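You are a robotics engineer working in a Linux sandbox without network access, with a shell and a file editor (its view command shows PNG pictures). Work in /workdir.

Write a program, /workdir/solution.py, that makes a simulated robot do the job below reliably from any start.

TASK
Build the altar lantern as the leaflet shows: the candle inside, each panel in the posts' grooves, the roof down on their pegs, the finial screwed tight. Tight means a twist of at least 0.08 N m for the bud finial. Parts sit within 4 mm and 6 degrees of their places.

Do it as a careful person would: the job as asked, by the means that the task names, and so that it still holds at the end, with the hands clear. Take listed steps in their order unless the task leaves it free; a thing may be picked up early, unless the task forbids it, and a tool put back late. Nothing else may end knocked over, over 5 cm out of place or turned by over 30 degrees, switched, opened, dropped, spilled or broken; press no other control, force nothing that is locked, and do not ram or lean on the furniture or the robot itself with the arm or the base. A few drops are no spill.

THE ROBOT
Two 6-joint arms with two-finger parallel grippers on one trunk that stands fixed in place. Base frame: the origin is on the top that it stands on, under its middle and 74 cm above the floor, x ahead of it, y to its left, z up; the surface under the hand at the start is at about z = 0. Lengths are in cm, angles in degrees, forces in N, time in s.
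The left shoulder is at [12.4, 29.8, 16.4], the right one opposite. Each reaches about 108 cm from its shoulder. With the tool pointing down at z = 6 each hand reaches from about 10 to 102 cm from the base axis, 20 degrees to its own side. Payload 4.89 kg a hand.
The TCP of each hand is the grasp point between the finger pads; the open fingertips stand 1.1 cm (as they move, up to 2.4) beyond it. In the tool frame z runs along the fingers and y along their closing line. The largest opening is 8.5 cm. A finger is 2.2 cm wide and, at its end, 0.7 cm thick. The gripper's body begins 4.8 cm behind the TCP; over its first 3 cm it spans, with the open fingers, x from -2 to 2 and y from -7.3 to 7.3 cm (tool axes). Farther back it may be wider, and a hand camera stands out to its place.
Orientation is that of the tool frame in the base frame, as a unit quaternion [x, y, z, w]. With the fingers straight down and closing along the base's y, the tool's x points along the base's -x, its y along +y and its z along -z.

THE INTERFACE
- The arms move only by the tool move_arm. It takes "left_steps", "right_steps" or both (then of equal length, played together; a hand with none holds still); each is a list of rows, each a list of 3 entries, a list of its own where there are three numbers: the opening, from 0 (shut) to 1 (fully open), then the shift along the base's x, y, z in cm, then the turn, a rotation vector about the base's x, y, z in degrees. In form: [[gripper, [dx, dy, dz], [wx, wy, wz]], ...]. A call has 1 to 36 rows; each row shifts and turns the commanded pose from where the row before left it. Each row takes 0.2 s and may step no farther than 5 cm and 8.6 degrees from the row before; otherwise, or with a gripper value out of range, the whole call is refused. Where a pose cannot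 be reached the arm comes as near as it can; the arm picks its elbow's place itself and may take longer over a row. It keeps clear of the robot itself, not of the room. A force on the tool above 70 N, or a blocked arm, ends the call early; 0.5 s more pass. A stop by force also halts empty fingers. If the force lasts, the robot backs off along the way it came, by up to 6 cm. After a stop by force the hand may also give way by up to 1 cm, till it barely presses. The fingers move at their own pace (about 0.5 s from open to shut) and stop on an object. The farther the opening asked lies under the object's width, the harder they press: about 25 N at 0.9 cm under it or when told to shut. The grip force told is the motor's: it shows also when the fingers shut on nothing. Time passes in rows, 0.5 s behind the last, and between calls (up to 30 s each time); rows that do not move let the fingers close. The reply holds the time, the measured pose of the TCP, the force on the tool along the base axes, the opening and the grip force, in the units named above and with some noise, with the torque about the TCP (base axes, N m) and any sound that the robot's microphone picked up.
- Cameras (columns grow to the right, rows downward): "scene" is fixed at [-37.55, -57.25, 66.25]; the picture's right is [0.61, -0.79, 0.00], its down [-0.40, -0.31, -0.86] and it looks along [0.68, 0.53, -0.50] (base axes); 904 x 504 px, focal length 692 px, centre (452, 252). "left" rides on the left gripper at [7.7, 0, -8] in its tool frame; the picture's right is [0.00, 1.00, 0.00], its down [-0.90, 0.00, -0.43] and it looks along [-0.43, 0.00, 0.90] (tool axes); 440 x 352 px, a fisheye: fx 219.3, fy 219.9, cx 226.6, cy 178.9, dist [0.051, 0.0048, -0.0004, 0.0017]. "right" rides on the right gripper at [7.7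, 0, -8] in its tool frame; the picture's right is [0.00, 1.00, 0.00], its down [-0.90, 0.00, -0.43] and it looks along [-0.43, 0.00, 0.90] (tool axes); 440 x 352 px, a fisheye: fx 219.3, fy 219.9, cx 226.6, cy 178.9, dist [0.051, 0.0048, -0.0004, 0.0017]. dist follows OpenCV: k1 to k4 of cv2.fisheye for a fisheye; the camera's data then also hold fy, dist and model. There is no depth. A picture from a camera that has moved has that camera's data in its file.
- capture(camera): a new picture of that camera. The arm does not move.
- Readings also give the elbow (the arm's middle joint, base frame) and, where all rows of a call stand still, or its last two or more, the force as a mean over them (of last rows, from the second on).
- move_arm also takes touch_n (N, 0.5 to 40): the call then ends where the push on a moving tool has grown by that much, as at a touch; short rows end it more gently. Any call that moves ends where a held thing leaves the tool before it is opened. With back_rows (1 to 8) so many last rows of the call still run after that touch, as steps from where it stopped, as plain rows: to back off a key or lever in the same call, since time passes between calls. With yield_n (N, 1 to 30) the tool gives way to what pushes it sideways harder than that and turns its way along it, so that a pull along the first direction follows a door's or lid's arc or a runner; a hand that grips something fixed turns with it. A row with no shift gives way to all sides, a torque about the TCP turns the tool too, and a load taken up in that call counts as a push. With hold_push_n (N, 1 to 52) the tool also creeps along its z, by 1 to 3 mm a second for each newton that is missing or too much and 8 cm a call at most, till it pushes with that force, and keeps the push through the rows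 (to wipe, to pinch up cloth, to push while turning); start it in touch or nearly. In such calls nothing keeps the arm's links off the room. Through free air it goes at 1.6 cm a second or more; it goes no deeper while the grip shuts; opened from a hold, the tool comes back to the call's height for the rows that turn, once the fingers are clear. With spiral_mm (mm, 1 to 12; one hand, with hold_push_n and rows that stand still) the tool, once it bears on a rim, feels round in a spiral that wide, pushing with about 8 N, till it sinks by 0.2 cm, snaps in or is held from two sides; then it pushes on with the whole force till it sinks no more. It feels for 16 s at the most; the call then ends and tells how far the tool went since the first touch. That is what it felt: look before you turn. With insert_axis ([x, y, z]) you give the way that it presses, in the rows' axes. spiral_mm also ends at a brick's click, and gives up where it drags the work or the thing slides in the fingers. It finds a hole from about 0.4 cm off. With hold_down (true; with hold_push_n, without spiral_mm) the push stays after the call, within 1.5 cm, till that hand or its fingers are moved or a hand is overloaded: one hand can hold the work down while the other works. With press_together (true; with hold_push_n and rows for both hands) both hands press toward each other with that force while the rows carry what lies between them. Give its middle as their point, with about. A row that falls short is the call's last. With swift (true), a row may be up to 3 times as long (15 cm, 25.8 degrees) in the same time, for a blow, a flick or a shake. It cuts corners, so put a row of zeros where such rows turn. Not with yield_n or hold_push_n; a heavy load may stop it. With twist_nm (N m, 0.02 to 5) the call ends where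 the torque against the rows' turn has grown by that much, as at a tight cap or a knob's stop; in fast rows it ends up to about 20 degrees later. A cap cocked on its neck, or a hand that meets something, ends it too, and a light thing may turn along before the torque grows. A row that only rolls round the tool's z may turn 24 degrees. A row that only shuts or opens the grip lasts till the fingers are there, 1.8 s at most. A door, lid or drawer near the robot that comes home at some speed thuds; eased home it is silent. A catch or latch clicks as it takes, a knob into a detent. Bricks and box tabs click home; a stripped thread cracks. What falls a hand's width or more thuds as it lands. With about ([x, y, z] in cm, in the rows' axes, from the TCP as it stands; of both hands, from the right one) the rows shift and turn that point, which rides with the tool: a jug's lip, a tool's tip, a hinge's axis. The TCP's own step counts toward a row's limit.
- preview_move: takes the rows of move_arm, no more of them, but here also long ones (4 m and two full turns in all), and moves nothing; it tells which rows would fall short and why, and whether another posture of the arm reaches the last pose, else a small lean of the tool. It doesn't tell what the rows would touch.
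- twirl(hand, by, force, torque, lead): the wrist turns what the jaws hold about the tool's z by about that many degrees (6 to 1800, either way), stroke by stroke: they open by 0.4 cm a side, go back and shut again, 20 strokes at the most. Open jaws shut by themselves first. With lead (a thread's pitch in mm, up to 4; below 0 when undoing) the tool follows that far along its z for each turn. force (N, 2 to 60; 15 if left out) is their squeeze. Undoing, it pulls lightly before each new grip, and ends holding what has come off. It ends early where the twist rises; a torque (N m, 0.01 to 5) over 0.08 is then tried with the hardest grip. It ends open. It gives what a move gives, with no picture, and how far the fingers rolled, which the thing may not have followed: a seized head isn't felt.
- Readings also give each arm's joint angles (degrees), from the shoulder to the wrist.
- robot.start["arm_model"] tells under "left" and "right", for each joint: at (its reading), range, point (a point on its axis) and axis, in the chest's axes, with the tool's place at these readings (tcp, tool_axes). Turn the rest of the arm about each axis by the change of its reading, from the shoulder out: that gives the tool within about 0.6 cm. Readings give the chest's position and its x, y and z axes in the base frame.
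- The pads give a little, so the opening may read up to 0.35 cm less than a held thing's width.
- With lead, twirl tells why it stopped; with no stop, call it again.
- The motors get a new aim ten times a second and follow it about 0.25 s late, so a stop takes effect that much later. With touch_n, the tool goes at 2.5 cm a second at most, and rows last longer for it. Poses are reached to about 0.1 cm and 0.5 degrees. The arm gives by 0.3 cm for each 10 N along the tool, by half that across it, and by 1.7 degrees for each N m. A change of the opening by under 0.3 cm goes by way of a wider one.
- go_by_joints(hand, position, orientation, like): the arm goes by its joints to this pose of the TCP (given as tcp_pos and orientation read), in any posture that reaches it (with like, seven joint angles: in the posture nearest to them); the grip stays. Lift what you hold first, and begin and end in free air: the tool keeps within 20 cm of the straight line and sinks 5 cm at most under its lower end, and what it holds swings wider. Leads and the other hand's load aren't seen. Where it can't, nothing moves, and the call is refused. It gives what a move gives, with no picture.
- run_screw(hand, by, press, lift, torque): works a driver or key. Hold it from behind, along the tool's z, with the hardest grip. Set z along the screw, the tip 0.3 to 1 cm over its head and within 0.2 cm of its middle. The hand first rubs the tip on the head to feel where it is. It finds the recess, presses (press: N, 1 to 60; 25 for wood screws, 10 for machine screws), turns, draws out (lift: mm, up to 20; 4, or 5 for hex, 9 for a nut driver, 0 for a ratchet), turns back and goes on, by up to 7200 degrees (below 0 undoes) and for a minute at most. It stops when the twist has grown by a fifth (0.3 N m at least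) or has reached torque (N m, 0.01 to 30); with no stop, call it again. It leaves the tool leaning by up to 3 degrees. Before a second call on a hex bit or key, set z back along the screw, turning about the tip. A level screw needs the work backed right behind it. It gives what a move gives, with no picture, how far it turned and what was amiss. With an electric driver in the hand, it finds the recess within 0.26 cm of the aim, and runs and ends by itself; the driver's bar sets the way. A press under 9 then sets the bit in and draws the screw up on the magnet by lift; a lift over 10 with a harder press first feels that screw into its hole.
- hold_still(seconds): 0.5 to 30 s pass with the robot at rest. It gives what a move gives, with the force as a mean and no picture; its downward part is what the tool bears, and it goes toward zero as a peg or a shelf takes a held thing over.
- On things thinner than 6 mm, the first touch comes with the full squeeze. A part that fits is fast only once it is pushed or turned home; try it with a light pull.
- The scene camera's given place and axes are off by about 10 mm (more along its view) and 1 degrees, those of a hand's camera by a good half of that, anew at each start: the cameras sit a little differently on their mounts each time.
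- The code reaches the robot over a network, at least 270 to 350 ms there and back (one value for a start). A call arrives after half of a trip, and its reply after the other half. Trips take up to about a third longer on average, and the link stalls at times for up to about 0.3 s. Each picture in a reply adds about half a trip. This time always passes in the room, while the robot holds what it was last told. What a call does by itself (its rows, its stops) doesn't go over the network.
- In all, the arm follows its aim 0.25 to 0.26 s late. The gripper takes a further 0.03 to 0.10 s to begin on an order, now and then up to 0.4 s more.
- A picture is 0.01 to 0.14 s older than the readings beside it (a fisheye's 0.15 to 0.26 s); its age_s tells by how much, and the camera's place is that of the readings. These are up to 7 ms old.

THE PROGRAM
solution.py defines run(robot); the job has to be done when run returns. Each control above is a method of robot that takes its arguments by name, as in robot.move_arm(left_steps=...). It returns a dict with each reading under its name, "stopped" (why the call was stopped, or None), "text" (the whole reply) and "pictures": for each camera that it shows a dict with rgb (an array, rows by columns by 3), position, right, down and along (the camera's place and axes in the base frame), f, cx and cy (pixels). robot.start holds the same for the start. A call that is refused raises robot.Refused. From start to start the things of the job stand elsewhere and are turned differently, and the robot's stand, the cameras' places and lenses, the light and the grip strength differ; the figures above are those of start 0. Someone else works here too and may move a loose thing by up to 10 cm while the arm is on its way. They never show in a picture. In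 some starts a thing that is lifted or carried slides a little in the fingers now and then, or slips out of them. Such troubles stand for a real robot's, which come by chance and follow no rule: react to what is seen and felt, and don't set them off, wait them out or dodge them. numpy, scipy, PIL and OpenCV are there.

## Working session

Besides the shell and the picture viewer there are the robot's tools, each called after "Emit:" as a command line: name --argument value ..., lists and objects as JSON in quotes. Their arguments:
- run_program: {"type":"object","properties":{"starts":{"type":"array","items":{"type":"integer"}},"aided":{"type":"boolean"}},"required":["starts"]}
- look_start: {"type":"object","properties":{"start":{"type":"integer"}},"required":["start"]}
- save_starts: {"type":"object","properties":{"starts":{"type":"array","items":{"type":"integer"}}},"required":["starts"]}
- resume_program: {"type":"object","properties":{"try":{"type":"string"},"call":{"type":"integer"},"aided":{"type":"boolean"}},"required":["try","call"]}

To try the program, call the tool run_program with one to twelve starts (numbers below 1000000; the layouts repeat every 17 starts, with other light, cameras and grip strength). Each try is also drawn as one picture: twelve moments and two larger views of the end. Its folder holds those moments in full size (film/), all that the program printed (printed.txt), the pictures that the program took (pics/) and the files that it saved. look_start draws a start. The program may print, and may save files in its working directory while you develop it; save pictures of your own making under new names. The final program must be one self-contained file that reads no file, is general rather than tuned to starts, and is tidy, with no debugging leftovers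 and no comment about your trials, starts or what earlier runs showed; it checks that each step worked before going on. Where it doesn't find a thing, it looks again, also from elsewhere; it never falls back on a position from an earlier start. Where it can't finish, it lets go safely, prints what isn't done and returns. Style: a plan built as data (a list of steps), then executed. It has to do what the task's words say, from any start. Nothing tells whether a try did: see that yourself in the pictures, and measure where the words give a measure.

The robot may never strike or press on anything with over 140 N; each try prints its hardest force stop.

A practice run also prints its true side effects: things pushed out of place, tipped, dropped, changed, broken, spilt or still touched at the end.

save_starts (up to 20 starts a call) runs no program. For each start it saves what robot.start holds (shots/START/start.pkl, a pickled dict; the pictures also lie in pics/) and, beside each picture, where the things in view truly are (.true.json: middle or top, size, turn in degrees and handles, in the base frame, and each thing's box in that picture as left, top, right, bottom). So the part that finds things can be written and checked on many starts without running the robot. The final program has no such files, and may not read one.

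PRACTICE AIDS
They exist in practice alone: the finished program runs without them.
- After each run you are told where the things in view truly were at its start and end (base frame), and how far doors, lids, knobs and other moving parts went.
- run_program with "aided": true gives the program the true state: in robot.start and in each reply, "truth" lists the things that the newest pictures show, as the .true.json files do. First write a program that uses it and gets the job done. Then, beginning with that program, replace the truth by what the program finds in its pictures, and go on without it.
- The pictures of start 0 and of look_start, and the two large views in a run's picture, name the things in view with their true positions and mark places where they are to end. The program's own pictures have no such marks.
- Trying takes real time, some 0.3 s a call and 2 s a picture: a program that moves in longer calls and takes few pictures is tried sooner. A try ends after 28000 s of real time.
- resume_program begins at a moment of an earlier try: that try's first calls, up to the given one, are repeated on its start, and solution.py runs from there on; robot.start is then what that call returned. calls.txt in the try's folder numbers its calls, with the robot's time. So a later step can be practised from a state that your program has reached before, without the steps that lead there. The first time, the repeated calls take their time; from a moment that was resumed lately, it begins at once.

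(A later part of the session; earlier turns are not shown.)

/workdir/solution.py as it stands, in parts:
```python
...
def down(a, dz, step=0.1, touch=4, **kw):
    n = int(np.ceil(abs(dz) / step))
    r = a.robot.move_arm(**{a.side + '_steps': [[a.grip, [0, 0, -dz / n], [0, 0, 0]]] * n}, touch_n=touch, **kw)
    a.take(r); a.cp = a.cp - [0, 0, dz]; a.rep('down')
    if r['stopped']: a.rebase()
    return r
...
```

Emit:
run_program --starts '[4]'

```text
start 4: the program ran to its end; ended at 106 s after 74 calls; force stops 0; side effects: none; picture: runs/007_start4/film.png
truly, at the start (base frame, cm): lantern base middle [38.0, -1.2, 2.0], turned 1.0 degrees; battery candle middle [24.5, -11.0, 3.1], turned -25.0 degrees; lantern post middle [20.3, 20.7, 7.0], turned 14.0 degrees; pierced panel middle [39.2, 34.8, 5.4], turned 0.0 degrees; lantern post middle [24.8, 21.8, 7.0], turned 14.0 degrees; pierced panel middle [39.2, 31.8, 5.4], turned 0.0 degrees; lantern post middle [21.4, 16.3, 7.0], turned 14.0 degrees; pierced panel middle [39.2, 28.8, 5.4], turned 0.0 degrees; lantern post middle [25.9, 17.4, 7.0], turned 14.0 degrees; pierced panel middle [39.1, 25.8, 5.4], turned 0.0 degrees; lantern post middle [22.5, 12.0, 7.0], turned 14.0 degrees; pierced panel middle [39.1, 22.8, 5.4], turned 0.0 degrees; lantern post middle [27.0, 13.1, 7.0], turned 14.0 degrees; pierced panel middle [39.1, 19.8, 5.4], turned 0.0 degrees; lantern roof middle [39.6, -23.7, 3.2], turned -86.0 degrees; bud finial middle [22.9, -26.6, 2.1], turned -91.0 degrees
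truly, at the end (base frame, cm): lantern base middle [38.0, -1.2, 2.0], turned 1.0 degrees; battery candle middle [24.5, -11.0, 3.1], turned -25.0 degrees; lantern post middle [20.3, 20.7, 7.0], turned 14.0 degrees; pierced panel middle [39.2, 34.8, 5.4], turned 0.0 degrees; lantern post middle [24.8, 21.8, 7.0], turned 14.0 degrees; pierced panel middle [39.2, 31.8, 5.4], turned 0.0 degrees; lantern post middle [21.4, 16.3, 7.0], turned 14.0 degrees; pierced panel middle [39.2, 28.8, 5.4], turned 0.0 degrees; lantern post middle [25.9, 17.4, 7.0], turned 14.0 degrees; pierced panel middle [39.1, 25.8, 5.4], turned 0.0 degrees; lantern post middle [22.5, 12.0, 7.0], turned 14.0 degrees; pierced panel middle [39.1, 22.8, 5.4], turned 0.0 degrees; lantern post middle [27.0, 13.1, 7.0], turned 14.0 degrees; pierced panel middle [39.1, 19.8, 5.4], turned 0.0 degrees; lantern roof middle [39.6, -23.7, 3.2], turned -86.0 degrees; bud finial middle [22.9, -26.6, 2.1], turned -91.0 degrees
-0.03  0.    0.  ] err [0.3 0.7 0.4] [0.0, 1.0, 0.0, 0.0] [36.5, 8.6, 0.0, 104.8, 113.4, 90.0, 36.5] 66.6
[-0.03  0.    0.  ] err [-0.6  0.5  0.3] [0.0, 1.0, 0.0, 0.0] [36.6, 8.6, 0.0, 104.9, 113.4, 90.0, 36.6] 67.7
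[-0.03  0.    0.  ] err [-0.2  0.5  0.3] [0.0, 1.0, 0.0, 0.0] [36.6, 8.6, 0.0, 104.9, 113.4, 90.0, 36.6] 68.7
[-0.03  0.    0.  ] err [-1.2  0.6  0.4] [0.0, 1.0, 0.0, 0.0] [36.7, 8.5, 0.0, 105.0, 113.4, 90.0, 36.7] 69.8
y 0.3mm
[0.   0.03 0.  ] err [-1.1  0.3  0.4] [0.0, 1.0, 0.0, 0.0] [36.7, 8.5, 0.0, 104.9, 113.4, 90.0, 36.7] 70.9
[0.   0.03 0.  ] err [-1.2  0.   0.4] [0.0, 1.0, 0.0, 0.0] [36.7, 8.5, 0.0, 104.9, 113.4, 90.0, 36.7] 72.0
[0.   0.03 0.  ] err [ 0.  -0.3  0.4] [0.0, 1.0, 0.0, 0.0] [36.6, 8.6, 0.0, 104.8, 113.4, 90.0, 36.6] 73.0
[0.   0.03 0.  ] err [-1.1  0.2  0.3] [0.0, 1.0, 0.0, 0.0] [36.6, 8.4, 0.0, 105.1, 113.5, 90.0, 36.6] 74.1
[0.   0.03 0.  ] err [-1.1 -0.2  0.2] [0.0, 1.0, 0.0, 0.0] [36.6, 8.4, 0.0, 105.1, 113.5, 90.0, 36.6] 75.2
[0.   0.03 0.  ] err [ 0.1 -0.2 -1. ] [0.0, 1.0, 0.0, 0.0] [36.5, 8.5, 0.0, 105.1, 113.6, 90.0, 36.5] 76.2
[0.   0.03 0.  ] err [-0.2  0.5 -0.5] [0.0, 1.0, 0.0, 0.0] [36.4, 8.4, 0.0, 105.2, 113.6, 90.0, 36.4] 77.3
[0.   0.03 0.  ] err [-0.2  0.2 -0.6] [0.0, 1.0, 0.0, 0.0] [36.4, 8.4, 0.0, 105.2, 113.6, 90.0, 36.4] 78.4
[0.   0.03 0.  ] err [-0.3  0.7 -0.3] [0.0, 1.0, 0.0, 0.0] [36.4, 8.3, 0.0, 105.3, 113.5, 90.0, 36.4] 79.5
[0.   0.03 0.  ] err [-0.3  0.3 -0.3] [0.0, 1.0, 0.0, 0.0] [36.4, 8.3, 0.0, 105.2, 113.6, 90.0, 36.4] 80.6
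there and back
[0 0 0] err [ 0.1  0.8 -0.4] [0.0, 1.0, 0.0, 0.0] [36.3, 8.3, 0.0, 105.3, 113.6, 90.0, 36.3] 82.9
[0 0 0] err [-0.5  0.8 -0.4] [0.0, 1.0, 0.0, 0.0] [36.3, 8.2, 0.0, 105.4, 113.6, 90.0, 36.3] 85.3
[0 0 0] err [-0.5  0.6 -0.4] [0.0, 1.0, 0.0, 0.0] [36.3, 8.2, 0.0, 105.4, 113.6, 90.0, 36.3] 87.6
[0 0 0] err [ 0.2 -0.   0.6] [0.0, 1.0, 0.0, 0.0] [36.4, 8.3, 0.0, 105.1, 113.5, 90.0, 36.4] 90.1
wait
hold left t=93.9 p=[40.02  0.3  18.65] err=[ 0.02 -0.    0.05] rot=[0. 0. 0.] F=[0.2, -0.8, -0.3] T=[0.02, 0.01, 0.02] w=8.53 g=0.0 stop=None
hold left t=97.8 p=[40.02  0.3  18.65] err=[ 0.02 -0.    0.05] rot=[0. 0. 0.] F=[-0.5, -0.3, 0.2] T=[-0.02, -0.04, 0.01] w=8.53 g=0.1 stop=None
hold left t=101.6 p=[40.02  0.3  18.65] err=[ 0.02 -0.    0.05] rot=[0. 0. 0.] F=[1.2, 0.2, -0.7] T=[-0.01, -0.02, 0.02] w=8.53 g=0.0 stop=None
hold left t=105.5 p=[40.02  0.3  18.65] err=[ 0.02 -0.    0.05] rot=[0. 0. 0.] F=[-0.3, -1.0, -0.4] T=[0.01, 0.01, 0.01] w=8.53 g=0.1 stop=None
```

```bash
cd /workdir; cut -c1-150 runs/007_start4/printed.txt
```

```text
go left t=3.1 p=[40.  10.  29.9] err=[ 0.   0.  -0.1] rot=[0. 0. 0.] F=[0.3, -0.7, 0.4] T=[0.03, 0.02, -0.02] w=8.53 g=0.1 stop=None
go left t=5.2 p=[39.89 -0.   20.  ] err=[-0.11 -0.    0.  ] rot=[0. 0. 0.] F=[-0.8, 0.1, -0.7] T=[0.02, -0.01, -0.02] w=8.53 g=0.0 stop=None
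down 1mm
[ 0.   0.  -0.1] err [-0.9  0.4  0.1] [0.0, 1.0, 0.0, 0.0] [36.7, 7.9, 0.0, 103.7, 111.5, 90.0, 36.7] 6.3
[ 0.   0.  -0.1] err [-1.   0.2  0. ] [0.0, 1.0, 0.0, 0.0] [36.7, 7.9, 0.0, 103.8, 111.7, 90.0, 36.7] 7.4
[ 0.   0.  -0.1] err [0.1 0.3 0.2] [0.0, 1.0, 0.0, 0.0] [36.6, 8.0, 0.0, 103.8, 111.8, 90.0, 36.6] 8.4
[ 0.   0.  -0.1] err [ 0.   0.3 -0.1] [0.0, 1.0, 0.0, 0.0] [36.6, 8.1, 0.0, 103.9, 112.0, 90.0, 36.6] 9.5
[ 0.   0.  -0.1] err [0.1 0.2 0.1] [0.0, 1.0, 0.0, 0.0] [36.6, 8.1, 0.0, 104.0, 112.1, 90.0, 36.6] 10.6
[ 0.   0.  -0.1] err [-0.1 -0.1  0. ] [0.0, 1.0, 0.0, 0.0] [36.6, 8.2, 0.0, 104.1, 112.3, 90.0, 36.6] 11.6
[ 0.   0.  -0.1] err [0.1 0.2 0.1] [0.0, 1.0, 0.0, 0.0] [36.6, 8.3, 0.0, 104.2, 112.4, 90.0, 36.6] 12.7
[ 0.   0.  -0.1] err [-0.2  0.1  0.1] [0.0, 1.0, 0.0, 0.0] [36.6, 8.3, 0.0, 104.3, 112.6, 90.0, 36.6] 13.8
[ 0.   0.  -0.1] err [0.1 0.2 0.1] [0.0, 1.0, 0.0, 0.0] [36.6, 8.4, 0.0, 104.4, 112.7, 90.0, 36.6] 14.9
[ 0.   0.  -0.1] err [-0.1  0.2  0. ] [0.0, 1.0, 0.0, 0.0] [36.6, 8.4, 0.0, 104.5, 112.9, 90.0, 36.6] 16.1
[ 0.   0.  -0.1] err [-0.1  0.2 -0.3] [0.0, 1.0, 0.0, 0.0] [36.6, 8.5, 0.0, 104.6, 113.0, 90.0, 36.6] 17.1
[ 0.   0.  -0.1] err [-0.3  0.2 -0.2] [0.0, 1.0, 0.0, 0.0] [36.6, 8.5, 0.0, 104.7, 113.2, 90.0, 36.6] 18.2
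[ 0.   0.  -0.1] err [ 0.   0.  -0.1] [0.0, 1.0, 0.0, 0.0] [36.6, 8.6, 0.0, 104.7, 113.3, 90.0, 36.6] 19.4
[ 0.   0.  -0.1] err [-0.3  0.1 -0.1] [0.0, 1.0, 0.0, 0.0] [36.6, 8.6, 0.0, 104.8, 113.5, 90.0, 36.7] 20.4
up/down 1cm
[0 0 1] err [-0.2  0.3  0.5] [0.0, 1.0, 0.0, 0.0] [36.6, 8.0, 0.0, 103.9, 111.9, 90.0, 36.6] 21.5
[ 0  0 -1] err [-1.   0.9  0.9] [0.0, 1.0, 0.0, 0.0] [36.6, 8.4, 0.0, 104.9, 113.4, 90.0, 36.6] 22.5
[0 0 1] err [-0.7  0.8  0.1] [0.0, 1.0, 0.0, 0.0] [36.6, 8.0, 0.0, 104.0, 112.0, 90.0, 36.6] 23.6
[ 0  0 -1] err [-0.3  0.6  0.7] [0.0, 1.0, 0.0, 0.0] [36.6, 8.6, 0.0, 104.8, 113.4, 90.0, 36.6] 24.7
[0 0 1] err [-0.6  0.4  0.1] [0.0, 1.0, 0.0, 0.0] [36.6, 8.0, 0.0, 104.0, 112.0, 90.0, 36.6] 25.9
[ 0  0 -1] err [-0.4  0.6  0.4] [0.0, 1.0, 0.0, 0.0] [36.6, 8.6, 0.0, 104.8, 113.4, 90.0, 36.6] 26.9
[0 0 1] err [-0.3  0.5  0.6] [0.0, 1.0, 0.0, 0.0] [36.6, 8.0, 0.0, 103.9, 111.9, 90.0, 36.6] 28.0
[ 0  0 -1] err [-0.2 -0.3  0.2] [0.0, 1.0, 0.0, 0.0] [36.7, 8.7, 0.0, 104.8, 113.4, 90.0, 36.7] 29.1
[0 0 1] err [0.4 0.8 0.1] [0.0, 1.0, 0.0, 0.0] [36.5, 8.1, 0.0, 103.9, 112.0, 90.0, 36.6] 30.1
[ 0  0 -1] err [0.3 0.3 0.6] [0.0, 1.0, 0.0, 0.0] [36.6, 8.6, 0.0, 104.7, 113.3, 90.0, 36.6] 31.2
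up/down 1cm slow
[0 0 1] err [-0.1  0.2 -0.1] [0.0, 1.0, 0.0, 0.0] [36.6, 8.1, 0.0, 103.9, 112.0, 90.0, 36.6] 34.0
[ 0  0 -1] err [0.3 0.2 0.4] [0.0, 1.0, 0.0, 0.0] [36.6, 8.6, 0.0, 104.8, 113.4, 90.0, 36.6] 36.9
[0 0 1] err [-0.1  0.2 -0.3] [0.0, 1.0, 0.0, 0.0] [36.6, 8.1, 0.0, 103.9, 112.0, 90.0, 36.6] 39.7
[ 0  0 -1] err [0.  0.9 0.1] [0.0, 1.0, 0.0, 0.0] [36.6, 8.6, 0.0, 104.9, 113.5, 90.0, 36.6] 42.7
[0 0 1] err [-0.3 -0.1 -0.5] [0.0, 1.0, 0.0, 0.0] [36.7, 8.1, 0.0, 103.9, 112.0, 90.0, 36.7] 45.5
[ 0  0 -1] err [-1.1  0.3  0. ] [0.0, 1.0, 0.0, 0.0] [36.7, 8.5, 0.0, 105.0, 113.5, 90.0, 36.7] 48.4
x 0.3mm
[0.03 0.   0.  ] err [-0.3  0.3  0.3] [0.0, 1.0, 0.0, 0.0] [36.6, 8.6, 0.0, 104.9, 113.4, 90.0, 36.6] 49.4
[0.03 0.   0.  ] err [-0.6  0.4  0.3] [0.0, 1.0, 0.0, 0.0] [36.6, 8.6, 0.0, 104.9, 113.4, 90.0, 36.6] 50.5
[0.03 0.   0.  ] err [ 0.  -0.6  0.1] [0.0, 1.0, 0.0, 0.0] [36.6, 8.8, 0.0, 104.6, 113.4, 90.0, 36.6] 51.5
[0.03 0.   0.  ] err [-0.1 -0.1 -0.2] [0.0, 1.0, 0.0, 0.0] [36.6, 8.7, 0.0, 104.8, 113.5, 90.0, 36.6] 52.6
[0.03 0.   0.  ] err [-0.5 -0.2 -0.4] [0.0, 1.0, 0.0, 0.0] [36.6, 8.7, 0.0, 104.8, 113.5, 90.0, 36.6] 53.7
[0.03 0.   0.  ] err [-0.8 -0.2 -0.4] [0.0, 1.0, 0.0, 0.0] [36.6, 8.7, 0.0, 104.8, 113.5, 90.0, 36.6] 54.8
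[0.03 0.   0.  ] err [-0.3  0.1  0.4] [0.0, 1.0, 0.0, 0.0] [36.5, 8.8, 0.0, 104.6, 113.4, 90.0, 36.5] 55.9
[0.03 0.   0.  ] err [-0.6  0.1  0.4] [0.0, 1.0, 0.0, 0.0] [36.5, 8.8, 0.0, 104.6, 113.4, 90.0, 36.5] 57.0
[0.03 0.   0.  ] err [-0.9  0.1  0.4] [0.0, 1.0, 0.0, 0.0] [36.5, 8.8, 0.0, 104.6, 113.4, 90.0, 36.5] 58.0
[0.03 0.   0.  ] err [-1.2  0.1  0.4] [0.0, 1.0, 0.0, 0.0] [36.5, 8.8, 0.0, 104.6, 113.4, 90.0, 36.5] 59.1
[-0.03  0.    0.  ] err [-0.9  0.1  0.4] [0.0, 1.0, 0.0, 0.0] [36.5, 8.8, 0.0, 104.6, 113.4, 90.0, 36.5] 60.2
[-0.03  0.    0.  ] err [-0.6  0.1  0.4] [0.0, 1.0, 0.0, 0.0] [36.5, 8.8, 0.0, 104.6, 113.4, 90.0, 36.5] 61.2
[-0.03  0.    0.  ] err [-0.3  0.1  0.4] [0.0, 1.0, 0.0, 0.0] [36.5, 8.8, 0.0, 104.6, 113.4, 90.0, 36.5] 62.3
[-0.03  0.    0.  ] err [-0.   0.1  0.4] [0.0, 1.0, 0.0, 0.0] [36.5, 8.8, 0.0, 104.6, 113.4, 90.0, 36.5] 63.4
[-0.03  0.    0.  ] err [-0.3  0.7  0.4] [0.0, 1.0, 0.0, 0.0] [36.5, 8.6, 0.0, 104.8, 113.4, 90.0, 36.5] 64.4
[-0.03  0.    0.  ] err [-0.   0.7  0.4] [0.0, 1.0, 0.0, 0.0] [36.5, 8.6, 0.0, 104.8, 113.4, 90.0, 36.5] 65.5
[-0.03  0.    0.  ] err [0.3 0.7 0.4] [0.0, 1.0, 0.0, 0.0] [36.5, 8.6, 0.0, 104.8, 113.4, 90.0, 36.5] 66.6
[-0.03  0.    0.  ] err [-0.6  0.5  0.3] [0.0, 1.0, 0.0, 0.0] [36.6, 8.6, 0.0, 104.9, 113.4, 90.0, 36.6] 67.7
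[-0.03  0.    0.  ] err [-0.2  0.5  0.3] [0.0, 1.0, 0.0, 0.0] [36.6, 8.6, 0.0, 104.9, 113.4, 90.0, 36.6] 68.7
[-0.03  0.    0.  ] err [-1.2  0.6  0.4] [0.0, 1.0, 0.0, 0.0] [36.7, 8.5, 0.0, 105.0, 113.4, 90.0, 36.7] 69.8
y 0.3mm
[0.   0.03 0.  ] err [-1.1  0.3  0.4] [0.0, 1.0, 0.0, 0.0] [36.7, 8.5, 0.0, 104.9, 113.4, 90.0, 36.7] 70.9
[0.   0.03 0.  ] err [-1.2  0.   0.4] [0.0, 1.0, 0.0, 0.0] [36.7, 8.5, 0.0, 104.9, 113.4, 90.0, 36.7] 72.0
[0.   0.03 0.  ] err [ 0.  -0.3  0.4] [0.0, 1.0, 0.0, 0.0] [36.6, 8.6, 0.0, 104.8, 113.4, 90.0, 36.6] 73.0
[0.   0.03 0.  ] err [-1.1  0.2  0.3] [0.0, 1.0, 0.0, 0.0] [36.6, 8.4, 0.0, 105.1, 113.5, 90.0, 36.6] 74.1
[0.   0.03 0.  ] err [-1.1 -0.2  0.2] [0.0, 1.0, 0.0, 0.0] [36.6, 8.4, 0.0, 105.1, 113.5, 90.0, 36.6] 75.2
[0.   0.03 0.  ] err [ 0.1 -0.2 -1. ] [0.0, 1.0, 0.0, 0.0] [36.5, 8.5, 0.0, 105.1, 113.6, 90.0, 36.5] 76.2
[0.   0.03 0.  ] err [-0.2  0.5 -0.5] [0.0, 1.0, 0.0, 0.0] [36.4, 8.4, 0.0, 105.2, 113.6, 90.0, 36.4] 77.3
[0.   0.03 0.  ] err [-0.2  0.2 -0.6] [0.0, 1.0, 0.0, 0.0] [36.4, 8.4, 0.0, 105.2, 113.6, 90.0, 36.4] 78.4
[0.   0.03 0.  ] err [-0.3  0.7 -0.3] [0.0, 1.0, 0.0, 0.0] [36.4, 8.3, 0.0, 105.3, 113.5, 90.0, 36.4] 79.5
[0.   0.03 0.  ] err [-0.3  0.3 -0.3] [0.0, 1.0, 0.0, 0.0] [36.4, 8.3, 0.0, 105.2, 113.6, 90.0, 36.4] 80.6
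there and back
[0 0 0] err [ 0.1  0.8 -0.4] [0.0, 1.0, 0.0, 0.0] [36.3, 8.3, 0.0, 105.3, 113.6, 90.0, 36.3] 82.9
[0 0 0] err [-0.5  0.8 -0.4] [0.0, 1.0, 0.0, 0.0] [36.3, 8.2, 0.0, 105.4, 113.6, 90.0, 36.3] 85.3
[0 0 0] err [-0.5  0.6 -0.4] [0.0, 1.0, 0.0, 0.0] [36.3, 8.2, 0.0, 105.4, 113.6, 90.0, 36.3] 87.6
[0 0 0] err [ 0.2 -0.   0.6] [0.0, 1.0, 0.0, 0.0] [36.4, 8.3, 0.0, 105.1, 113.5, 90.0, 36.4] 90.1
wait
hold left t=93.9 p=[40.02  0.3  18.65] err=[ 0.02 -0.    0.05] rot=[0. 0. 0.] F=[0.2, -0.8, -0.3] T=[0.02, 0.01, 0.02] w=8.53 g=0.0 stop=None
hold left t=97.8 p=[40.02  0.3  18.65] err=[ 0.02 -0.    0.05] rot=[0. 0. 0.] F=[-0.5, -0.3, 0.2] T=[-0.02, -0.04, 0.01] w=8.53 g=0.1 stop=None
hold left t=101.6 p=[40.02  0.3  18.65] err=[ 0.02 -0.    0.05] rot=[0. 0. 0.] F=[1.2, 0.2, -0.7] T=[-0.01, -0.02, 0.02] w=8.53 g=0.0 stop=None
hold left t=105.5 p=[40.02  0.3  18.65] err=[ 0.02 -0.    0.05] rot=[0. 0. 0.] F=[-0.3, -1.0, -0.4] T=[0.01, 0.01, 0.01] w=8.53 g=0.1 stop=None
```

```bash
mkdir -p /workdir/src; cd /workdir; cat > t.py <<'E'
import pickle, numpy as np, cv2
from scipy.spatial.transform import Rotation as Rot
np.set_printoptions(precision=2, suppress=True, linewidth=200)
# mast: overlay a guess on the side views
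def proj(p,X):
    R=np.array([p['right'],p['down'],p['along']]); q=(np.array(X,float)-p['position'])@R.T
    return np.stack([p['f']*q[...,0]/q[...,2]+p['cx'],p['f']*q[...,1]/q[...,2]+p['cy']],-1)
def ray(p,uv):
    R=np.array([p['right'],p['down'],p['along']]); return np.array([(uv[0]-p['cx'])/p['f'],(uv[1]-p['cy'])/p['f'],1])@R
def on_y0(i,uv):
    p=pickle.load(open(f'shots/{i}/start.pkl','rb'))['pictures']['scene']; d=ray(p,uv); t=-p['position'][1]/d[1]; return p['position']+t*d
for name,i,uv in [('plate front',0,(322,360)),('plate back',0,(190,432)),('pole foot',0,(268,385)),('pole',0,(52,0)),('foot',0,(282,455)),
  ('plate front',13,(660,262)),('plate back',13,(788,298)),('pole foot',13,(714,275)),('pole',13,(872,0)),('foot',13,(698,335)),
  ('plate front',5,(424,400)),('pole foot',5,(392,425)),('pole top',5,(190,110)),('head',5,(250,120)),('head front',5,(295,150))]:
    print(name,i,on_y0(i,uv))
import glob
for f in sorted(glob.glob('shots/*/start.pkl')):
    s=pickle.load(open(f,'rb'))
    o=[]
    for side in ('left','right'):
        p=s['pictures'][side]; Rt=Rot.from_quat(s[side+'_orientation']).inv()
        o+=[Rt.apply(p['position']-s[side+'_tcp_pos']),Rt.apply(p['along']),s[side+'_joint angles'][0]]
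    print(f,*o)
E
python3 t.py
```

```text
plate front 0 [8.77 0.   8.02]
plate back 0 [-10.71   0.    10.42]
pole foot 0 [0.08 0.   9.74]
pole 0 [-12.61   0.    56.37]
foot 0 [ 0.34  0.   -2.4 ]
plate front 13 [10.5   0.   11.54]
plate back 13 [-8.63  0.   13.08]
pole foot 13 [ 1.95  0.   12.59]
pole 13 [-8.59 -0.   52.72]
foot 13 [2.4  0.   1.38]
plate front 5 [9.85 0.   5.11]
pole foot 5 [1.29 0.   7.67]
pole top 5 [-14.9   0.   88.8]
head 5 [-9.84  0.   84.7 ]
head front 5 [-5.92  0.   78.55]
shots/0/start.pkl [ 7.71  0.05 -7.99] [-0.43  0.    0.9 ] -27.8 [ 7.77  0.02 -8.02] [-0.43  0.    0.9 ] 22.4
shots/1/start.pkl [ 7.65  0.03 -8.02] [-0.43 -0.    0.9 ] -14.8 [ 7.84  0.06 -7.96] [-0.43 -0.    0.9 ] 22.7
shots/10/start.pkl [ 7.67  0.04 -8.02] [-0.43 -0.    0.9 ] -3.1 [ 7.67  0.07 -8.  ] [-0.43 -0.    0.9 ] 17.3
shots/11/start.pkl [ 7.73  0.03 -8.03] [-0.43 -0.    0.9 ] -35.2 [ 7.77 -0.01 -8.03] [-0.43 -0.    0.9 ] 34.3
shots/12/start.pkl [ 7.68 -0.03 -8.02] [-0.43  0.    0.9 ] -18.3 [ 7.61 -0.04 -8.01] [-0.43  0.    0.9 ] 17.4
shots/13/start.pkl [ 7.66 -0.03 -8.03] [-0.43 -0.    0.9 ] -50.0 [ 7.65  0.   -8.05] [-0.43 -0.    0.9 ] 33.7
shots/14/start.pkl [ 7.69  0.05 -8.02] [-0.43  0.    0.9 ] -14.5 [ 7.73  0.04 -8.07] [-0.43  0.    0.9 ] 16.8
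shots/15/start.pkl [ 7.72  0.05 -8.03] [-0.43 -0.    0.9 ] 18.4 [ 7.21 -0.03 -6.91] [-0.43 -0.    0.9 ] -12.5
shots/16/start.pkl [ 7.73 -0.01 -8.01] [-0.43  0.    0.9 ] 14.3 [ 7.76 -0.05 -8.03] [-0.43  0.    0.9 ] 0.4
shots/3/start.pkl [ 7.74  0.01 -8.03] [-0.43 -0.    0.9 ] 14.3 [ 7.69 -0.06 -8.03] [-0.43 -0.    0.9 ] 0.4
shots/4/start.pkl [ 7.67 -0.04 -8.03] [-0.43  0.    0.9 ] -12.1 [ 7.61 -0.03 -8.04] [-0.43  0.    0.9 ] 20.9
shots/5/start.pkl [ 7.62 -0.01 -8.05] [-0.43  0.    0.9 ] -37.5 [ 7.66  0.07 -8.04] [-0.43  0.    0.9 ] 40.7
shots/6/start.pkl [ 7.7   0.06 -8.03] [-0.43  0.    0.9 ] -11.0 [ 7.79  0.02 -8.03] [-0.43  0.    0.9 ] 27.4
shots/7/start.pkl [ 7.74  0.02 -8.01] [-0.43  0.    0.9 ] -7.7 [ 7.76 -0.04 -8.04] [-0.43  0.    0.9 ] 17.4
shots/8/start.pkl [ 7.74 -0.04 -8.01] [-0.43  0.    0.9 ] -31.2 [ 7.75 -0.05 -8.02] [-0.43  0.    0.9 ] 20.9
shots/9/start.pkl [ 7.69  0.04 -8.02] [-0.43 -0.    0.9 ] -23.6 [ 7.72  0.07 -8.06] [-0.43 -0.    0.9 ] 17.9
```

```bash
cd /workdir; cat > src/a_head.py <<'E'
"""Builds the altar lantern. Lengths are in cm, angles in degrees, forces in N."""
import itertools

import cv2
import numpy as np
from scipy.optimize import least_squares
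from scipy.spatial import ConvexHull
from scipy.spatial.distance import cdist
from scipy.spatial.transform import Rotation

E
cat > src/b_arm.py <<'E'

# ---------------------------------------------------------------- geometry

UP = np.array([0.0, 0.0, 1.0])


def wrap(angle, period=360.0):
    return (angle + period / 2) % period - period / 2


def heading(angle):
    """Level unit vectors at these angles from the x axis."""
    a = np.radians(angle)
    return np.stack([np.cos(a), np.sin(a), np.zeros_like(a)], -1)


def bearing(v):
    return np.degrees(np.arctan2(v[..., 1], v[..., 0]))


def unit(v):
    return v / np.maximum(np.linalg.norm(v, axis=-1, keepdims=True), 1e-9)


def frame(place=(0, 0, 0), turn=(0, 0, 0)):
    """A rigid motion from a shift and a rotation vector."""
    T = np.eye(4)
    T[:3, :3] = Rotation.from_rotvec(turn, degrees=True).as_matrix()
    T[:3, 3] = place
    return T


def upright(x, y, z=0.0, yaw=0.0):
    return frame((x, y, z), (0, 0, yaw))


def apply(T, points):
    return np.asarray(points) @ T[:3, :3].T + T[:3, 3]


def turn_between(T_from, T_to):
    """The rotation vector, in base axes, that takes one frame's axes to another's."""
    return Rotation.from_matrix(T_to[:3, :3] @ T_from[:3, :3].T).as_rotvec(degrees=True)


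def tool_frames(poses):
    """Tool frames of poses (x, y, z, yaw, pitch); pitch swings the fingers away from the camera."""
    poses = np.asarray(poses, float)
    ahead = heading(poses[..., 3])
    pitch = np.radians(poses[..., 4])[..., None]
    T = np.zeros(poses.shape[:-1] + (4, 4))
    T[..., :3, 0] = -ahead * np.cos(pitch) - UP * np.sin(pitch)
    T[..., :3, 1] = heading(poses[..., 3] + 90)
    T[..., :3, 2] = ahead * np.sin(pitch) - UP * np.cos(pitch)
    T[..., :3, 3] = poses[..., :3]
    T[..., 3, 3] = 1
    return T


def pose_of(T):
    """The pose (x, y, z, yaw, pitch) nearest to a tool frame."""
    yaw = wrap(bearing(T[:3, 1]) - 90)
    pitch = np.degrees(np.arctan2(T[:3, 2] @ heading(yaw), -T[2, 2]))
    return np.array([*T[:3, 3], yaw, pitch])


def raised(pose, dz):
    return np.asarray(pose, float) + [0, 0, dz, 0, 0]


def chain(a, b, radius, count):
    """Spheres (x, y, z, r) that fill the capsules from points a to points b."""
    a, b = np.asarray(a, float), np.asarray(b, float)
    t = np.linspace(0, 1, count)[:, None]
    centres = a[..., None, :] * (1 - t) + b[..., None, :] * t
    return np.concatenate([centres, np.full(centres.shape[:-1] + (1,), radius)], -1)


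def sphere_gap(a, b):
    a, b = a.reshape(-1, 4), b.reshape(-1, 4)
    return (cdist(a[:, :3], b[:, :3]) - a[:, 3:] - b[:, 3]).min()


def column_gap(spheres, columns):
    """Least distance from spheres to upright cylinders (x, y, r, top) that stand on the bench."""
    s = spheres.reshape(-1, 4)
    if not len(columns):
        return np.inf
    aside = np.maximum(cdist(s[:, :2], columns[:, :2]) - columns[:, 2], 0)
    above = np.maximum(s[:, 2:3] - columns[:, 3], 0)
    return (np.hypot(aside, above) - s[:, 3:]).min()


# ---------------------------------------------------------------- the arms

FULL_OPENING = 8.5
CAMERA_AT = np.array([7.7, 0.0, -8.0])
CAMERA_TILT = 25.5
MAST = np.vstack([chain([0.5, 0, 1], [0.5, 0, 3], 5.2, 2), chain([-9, 0, 9.3], [7.2, 0, 9.3], 2.2, 10),
                  chain([1, 0, 10], [-15, 0, 88], 2.3, 24), [[-10, 0, 84, 8]]])


def fingertip(opening):
    """How far the fingertips stand beyond the TCP."""
    return np.sqrt(5.715 ** 2 - (opening / 2 - 0.5) ** 2) - 3.3


def hand_spheres(opening):
    """The gripper and its camera as spheres in the tool frame."""
    y, z = opening / 2, fingertip(opening)
    finger = np.array([[0, y + 0.4, z - 1.0, 1.0], [0, y + 0.6, z - 2.8, 1.2], [0, y + 0.7, z - 5.5, 1.5],
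                       [0, y + 2.3, z - 5.8, 1.2], [0, y / 2 + 3.6, z - 8.0, 1.8], [0, 4.2, -8.5, 2.2]])
    body = [[0, 0, -7.0, 2.2], [0, 0, -10.5, 3.9], [0, 0, -13, 3.9], [4.8, 0, -11.5, 2.0], [8.3, 0, -9.5, 2.8]]
    return np.vstack([finger, finger * [1, -1, 1, 1], body])


class Trouble(Exception):
    """A step did not go as planned."""


class Slipped(Trouble):
    """The held part left the fingers."""


class Arm:
    """One arm: its shape, its readings and its moves."""

    SHOULDER_Z, OFFSET, UPPER, FORE, WRIST, HAND = 16.4, 13.4, 42.5, 39.2, 10.0, 24.2

    def __init__(self, robot, side):
        self.robot, self.side = robot, side
        self.inward = 1 if side == 'right' else -1
        self.foot = np.array([*robot.start['arm_model'][side]['point'][0][:2], 0.0])
        self.bias = np.eye(4)
        self.mount = np.eye(4)
        self.load = np.zeros((0, 4))
        self.read(robot.start)
        self.aim = self.tool.copy()
        self.grip = min(self.width, FULL_OPENING)

    def read(self, reply):
        self.reading = np.eye(4)
        self.reading[:3, :3] = Rotation.from_quat(reply[f'{self.side}_orientation']).as_matrix()
        self.reading[:3, 3] = reply[f'{self.side}_tcp_pos']
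        self.tool = self.reading.copy()
        self.tool[:3, :3] = self.bias[:3, :3] @ self.reading[:3, :3]
        self.tool[:3, 3] += self.bias[:3, 3]
        self.force = np.array(reply[f'{self.side}_contact_force'])
        self.width = reply[f'{self.side}_width']
        self.reply = reply

    @property
    def pose(self):
        return pose_of(self.tool)

    def swing(self, poses):
        """The bearing of the arm's plane, and the wrist's distance along it."""
        T = tool_frames(poses)
        wrist = T[..., :3, 3] - self.HAND * T[..., :3, 2] - self.foot
        out = np.sqrt(np.maximum(wrist[..., 0] ** 2 + wrist[..., 1] ** 2 - self.OFFSET ** 2, 1e-6))
        return bearing(wrist) - self.inward * np.degrees(np.arctan2(self.OFFSET, out)), out

    def in_plane(self, swing, out, z, roll=0.0):
        """The pose with the fingers down, given by the arm's plane."""
        p = self.foot + out * heading(swing) + self.inward * self.OFFSET * heading(swing + 90)
        return np.array([p[0], p[1], z, swing + roll, 0.0])

    def unwound(self, pose):
        """The same pose with the yaw that the wrist reaches without passing its end."""
        pose = np.array(pose, float)
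        swing = self.swing(pose)[0]
        pose[3] = swing + wrap(pose[3] - swing)
        return pose

    def shape(self, poses, opening, load):
        """Spheres of the arm's root, its middle and its hand at these poses, and whether it reaches them."""
        poses = np.atleast_2d(poses)
        T = tool_frames(poses)
        along = T[:, :3, 2]
        swing, out = self.swing(poses)
        u, v = heading(swing), self.inward * heading(swing + 90)
        normal = np.cross(v, along)
        link = -self.inward * unit(normal)
        wrist = T[:, :3, 3] - self.HAND * along
        bend = wrist - self.WRIST * link
        hub = np.broadcast_to(self.foot + self.SHOULDER_Z * UP, u.shape)
        a, b = np.sum((bend - hub) * u, 1), bend[:, 2] - self.SHOULDER_Z
        fold = np.arccos(np.clip((a * a + b * b - self.UPPER ** 2 - self.FORE ** 2) / (2 * self.UPPER * self.FORE), -1, 1))
        lean = np.arctan2(a, b) - np.arctan2(self.FORE * np.sin(fold), self.UPPER + self.FORE * np.cos(fold))
        elbow = hub + self.UPPER * (np.sin(lean)[:, None] * u + np.cos(lean)[:, None] * UP)
        roll = np.degrees(np.arccos(np.clip(-np.sum(T[:, :3, 0] * link, 1), -1, 1)))
        reached = ((fold > np.radians(14)) & (fold < np.radians(162)) & (roll < 168) & (out > 8)
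                   & (np.linalg.norm(normal, axis=1) > 0.4))
        root = np.hstack([chain(hub - 13 * UP, hub - 7 * UP, 6.8, 2), chain(hub, hub + 15.5 * v, 6.1, 5),
                          chain(hub + 13.8 * v, elbow + 13.8 * v, 5.0, 11)])
        middle = np.hstack([chain(elbow, elbow + 14.7 * v, 5.8, 4), chain(elbow + 0.7 * v, bend - 12.7 * v, 4.0, 11),
                            chain(bend - 14.5 * v, bend, 4.0, 5), chain(bend - link, wrist, 4.0, 4),
                            chain(wrist - 2 * along, wrist + 9 * along, 4.0, 4)])
        local = np.vstack([hand_spheres(opening), load])
        hand = np.concatenate([np.einsum('nij,mj->nmi', T[:, :3, :3], local[:, :3]) + T[:, None, :3, 3],
                               np.broadcast_to(local[:, 3:], (len(T), len(local), 1))], -1)
        return root, middle, hand, reached

    def spheres(self):
        return np.hstack(self.shape(self.pose, self.width, self.load)[:3])[0]

    def clearance(self, poses, columns, spheres, opening, load):
        """How far the arm stays from these obstacles and from itself; very low where it can't reach."""
        root, middle, hand, reached = self.shape(poses, opening, load)
        if not reached.all():
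            return -100.0
        body = np.hstack([root, middle, hand])
        ends = np.hstack([middle[:, 12:], hand])
        own = np.linalg.norm(ends[:, :, None, :3] - root[:, None, :, :3], axis=-1) - ends[:, :, None, 3] - root[:, None, :, 3]
        return min(column_gap(body, columns), sphere_gap(body, spheres), own.min())

    def legs(self, start, goal, height, curved):
        """Poses a row apart that go up to a height, across (straight, or round the arm's foot) and down."""
        start, goal = self.unwound(start), self.unwound(goal)
        a, b = raised(start, max(height - start[2], 0)), raised(goal, max(height - goal[2], 0))
        poses = []
        for p, q, round_foot in ((start, a, False), (a, b, curved), (b, goal, False)):
            t = np.linspace(0, 1, 50)[:, None]
            dense = p + (q - p) * t
            if round_foot:
                ends = np.array([p[:3], q[:3]]) - self.foot
                angle, radius = bearing(ends), np.hypot(ends[:, 0], ends[:, 1])
                dense[:, :2] = (self.foot + (radius[0] + np.diff(radius) * t) * heading(angle[0] + np.diff(angle) * t[:, 0]))[:, :2]
            steps = np.diff(dense, axis=0)
            rows = 49 * max(np.linalg.norm(steps[:, :3], axis=1).max() / 4.0, np.linalg.norm(steps[:, 3:], axis=1).max() / 7.5)
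            if rows > 0.01:
                at = np.linspace(0, 49, int(np.ceil(rows)) + 1)[1:]
                poses += list(np.array([np.interp(at, np.arange(50), column) for column in dense.T]).T)
        return np.array(poses or [goal])

    def route(self, start, goal, columns, spheres, opening, load):
        """The lowest clear way between two poses, or else the clearest: (clearance, poses)."""
        ends = self.clearance([start, goal], columns, spheres, opening, load)
        best = (-100.0, None)
        if ends > -100:
            for height, curved in itertools.product([0, *np.arange(min(start[2], goal[2]) + 3, 50, 3)], (False, True)):
                poses = self.legs(start, goal, height, curved)
                room = self.clearance(poses, columns, spheres, opening, load)
                if room > best[0]:
                    best = (room, poses)
                if room >= min(2.5, ends - 0.2):
                    break
        return best

    def send(self, rows, **options):
        """Plays rows of (shift, turn) with the present grip; tells why they stopped, if they did."""
        steps = [[self.grip / FULL_OPENING, [float(x) for x in shift], [float(x) for x in turn]] for shift, turn in rows]
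        self.read(self.robot.move_arm(**{f'{self.side}_steps': steps}, **options))
        for shift, turn in rows:
            self.aim[:3, :3] = frame(turn=turn)[:3, :3] @ self.aim[:3, :3]
            self.aim[:3, 3] += shift
        trace(self, rows, options)
        return self.reply['stopped']

    def follow(self, poses, rest=1):
        """Moves through free air along poses a row apart."""
        frames = [self.aim, *tool_frames(poses)]
        rows = []
        for T, U in zip(frames, frames[1:]):
            shift, turn = U[:3, 3] - T[:3, 3], turn_between(T, U)
            count = int(max(np.linalg.norm(shift) / 4.9, np.linalg.norm(turn) / 8.4)) + 1
            rows += [(shift / count, turn / count)] * count
        rows += [(np.zeros(3), np.zeros(3))] * rest
        for first in range(0, len(rows), 36):
            stopped = self.send(rows[first:first + 36])
            if stopped:
                self.aim = self.tool.copy()
                raise Trouble(f'the {self.side} arm was stopped: {stopped}')
        miss = self.tool[:3, 3] - self.aim[:3, 3]
        twist = turn_between(self.aim, self.tool)
        share = np.where(np.abs(miss) > 0.2, 1.0, 0.3)
        self.aim[:3, 3] += share * miss
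        self.aim[:3, :3] = frame(turn=np.where(np.abs(twist) > 0.5, 1.0, 0.3) * twist)[:3, :3] @ self.aim[:3, :3]
        if np.linalg.norm(miss) > 1.5 or np.linalg.norm(twist) > 5:
            raise Trouble(f'the {self.side} arm fell short of its aim')

E
cat > src/x_dev.py <<'E'

import pickle, time, os
np.set_printoptions(precision=2, suppress=True, linewidth=220)
OUT = []
def dump(): pickle.dump(OUT, open('explore.pkl', 'wb'))
def trace(arm, rows, options):
    r = arm.reply
    extra = [l for l in r['text'].split('\n') if not l.startswith(('t:', 'left_', 'right_', 'chest', 'right joints', 'left joints', 'stopped'))]
    print(f"   [{r['t']:.0f}] {arm.side[0]} {len(rows)}r {options or ''} pose={arm.pose} miss={10 * (arm.tool[:3, 3] - arm.aim[:3, 3])} F={arm.force} w={arm.width} g={r[arm.side + '_gripper_force']}", (r['stopped'] or '')[:150], extra or '')
def truth(r):
    T = {}
    for t in r.get('truth', []): T.setdefault(t['name'], []).append(t)
    return T
E
cat > src/exp.py <<'E'
def run(robot):
    arms = {s: Arm(robot, s) for s in ('left', 'right')}
    L, R = arms.values()
    T = {}
    def note(r):
        for n, l in truth(r).items():
            if len(l) >= len(T.get(n, [])): T[n] = l
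    note(robot.start)
    def snap(a, tag):
        r = robot.capture(camera=a.side); note(r)
        OUT.append(dict(tag=tag, side=a.side, pic=r['pictures'][a.side], truth=r['truth'], reply={k: v for k, v in a.reply.items() if k != 'pictures'},
                        other={k: v for k, v in (L if a is R else R).reply.items() if k != 'pictures'}))
    def cols():
        c = []
        for n, l in T.items():
            for t in l:
                x, y, _ = t['centre']; top = t['foot_top_z'][1]
                if n == 'pierced panel': c += [[*(np.array(t['centre']) + k * heading(t['yaw']))[:2], 0.8, top] for k in (-2.3, -1, 0, 1, 2.3)]
                else: c.append([x, y, t['size'][0] / 2, top])
        return np.array(c)
    def travel(a, goal, need=0.5):
        o = L if a is R else R
        room, poses = a.route(a.pose, goal, cols(), np.vstack([MAST, o.spheres()]), a.width, a.load)
        print('travel', a.side, np.array(goal), 'room', round(room, 1))
        if room < need: return False
        a.follow(poses, rest=2); return True
    for a in (L, R):
        sw = float(a.swing(a.pose)[0])
        a.follow([raised(a.pose, 38 - a.pose[2])], rest=0)
        for roll in (30, 95, 155):
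            g = a.in_plane(sw, 42, 42, a.inward * roll)
            a.follow(a.legs(a.pose, g, 0, False), rest=2); snap(a, 'first')
    def park(a):
        travel(a, a.in_plane(a.inward * 110, 27, 52))
    def look(a, target, dist, yaw, tag):
        F = tool_frames([0, 0, 0, yaw, 0])
        along = F[:3, :3] @ [-np.sin(np.radians(CAMERA_TILT)), 0, np.cos(np.radians(CAMERA_TILT))]
        p = np.array(target) - dist * along - F[:3, :3] @ CAMERA_AT
        if travel(a, [*p, yaw, 0]): snap(a, tag); return True
    mid = lambda n, z: [*np.mean([t['centre'] for t in T[n]], 0)[:2], z]
    park(L)
    look(R, [30, -25, 0], 50, 0, 'mid'); look(R, [30, 0, 0], 50, 0, 'mid')
    for yaw, d in ((0, 24), (90, 30), (170, 24), (-90, 24)): look(R, mid('lantern base', 3.2), d, yaw, 'base')
    for n, z, d in (('lantern roof', 3, 28), ('bud finial', 2, 27), ('battery candle', 3, 27)):
        for yaw in (0, 70, -70, 140):
            if look(R, mid(n, z), d, yaw, n): break
    park(R)
    look(L, [30, 25, 0], 50, 0, 'mid')
    for yaw, d in ((0, 24), (-90, 30), (-170, 24), (90, 24)): look(L, mid('lantern base', 3.2), d, yaw, 'base')
    for n, z, d in (('lantern post', 8, 27), ('pierced panel', 6, 27)):
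        k = 0
        for yaw in (0, -90, 90, -150):
            k += bool(look(L, mid(n, z), d, yaw, n))
            if k == 2: break
    dump()
E
cat > build.sh <<'E'
#!/bin/bash
# usage: build.sh [extra files]   (development build)
cd /workdir; cat src/[a-w]_*.py src/x_dev.py "$@" > solution.py; cat src/[a-w]_*.py src/x_dev.py > lib.py; python3 -c "import ast;ast.parse(open('/workdir/solution.py').read())"
E
chmod +x build.sh; ./build.sh src/exp.py; python3 - <<'E'
from lib import *
import types
for i in (0,13,16):
    rob=types.SimpleNamespace(start=pickle.load(open(f'shots/{i}/start.pkl','rb')))
    for s in ('left','right'):
        a=Arm(rob,s); root,mid,hand,ok=a.shape(a.pose,8.5,a.load)
        print(a.pose,a.swing(a.pose),mid[0,0],rob.start[s+'_elbow'],rob.start[s+'_joint angles'],ok)
        t=time.time(); room,p=a.route(a.pose,a.in_plane(a.inward*110,27,52),np.zeros((0,4)),MAST,8.5,a.load); print(room,len(p),time.time()-t)
E
```

```text
[49.28 49.67 29.21  0.    0.  ] (np.float64(27.799346160130295), np.float64(41.862003057665554)) [-0.22 38.72 58.31  5.8 ] [0.18, 38.16, 58.22] [-27.8, -9.5, 0.0, 106.7, 97.2, 90.0, -27.8] [ True]
3.787383720244959 29 0.013311147689819336
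[55.66 -7.06 25.61  0.    0.  ] (np.float64(22.38034540834892), np.float64(59.22296176315399)) [ 15.97 -37.89  57.51   5.8 ] [15.64, -37.35, 57.42] [22.4, 14.7, 0.0, 86.6, 101.3, 90.0, 22.4] [ True]
9.56051463161582 20 0.006820201873779297
[44.12 66.63 35.68  0.    0.  ] (np.float64(50.039959603770484), np.float64(43.36140334444907)) [ 2.27 37.54 58.5   5.8 ] [2.87, 36.99, 58.48] [-50.0, -7.9, 0.0, 95.8, 88.0, 90.0, -50.0] [ True]
3.014474063410516 34 0.009844303131103516
[47.46  1.78 28.9   0.    0.  ] (np.float64(33.718617255976056), np.float64(58.788264134944484)) [ 14.2  -36.52  57.74   5.8 ] [14.04, -35.95, 57.53] [33.7, 13.4, 0.0, 83.4, 96.8, 90.0, 33.7] [ True]
8.431823676311978 18 0.00532841682434082
[37.36 20.18 16.84  0.    0.  ] (np.float64(-14.296851906062614), np.float64(35.777115590835436)) [-3.37 44.39 57.79  5.8 ] [-3.58, 43.64, 57.72] [14.3, -13.1, 0.0, 128.5, 115.3, 90.0, 14.3] [ True]
10.746716715458646 16 0.005522966384887695
[ 65.35 -28.2   27.2    0.     0.  ] (np.float64(0.3858560254140002), np.float64(59.4415889760696)) [ 16.72 -41.93  57.53   5.8 ] [16.63, -40.97, 57.58] [0.4, 14.6, 0.0, 84.4, 99.0, 90.0, 0.4] [ True]
10.716765329049071 22 0.006689786911010742
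```

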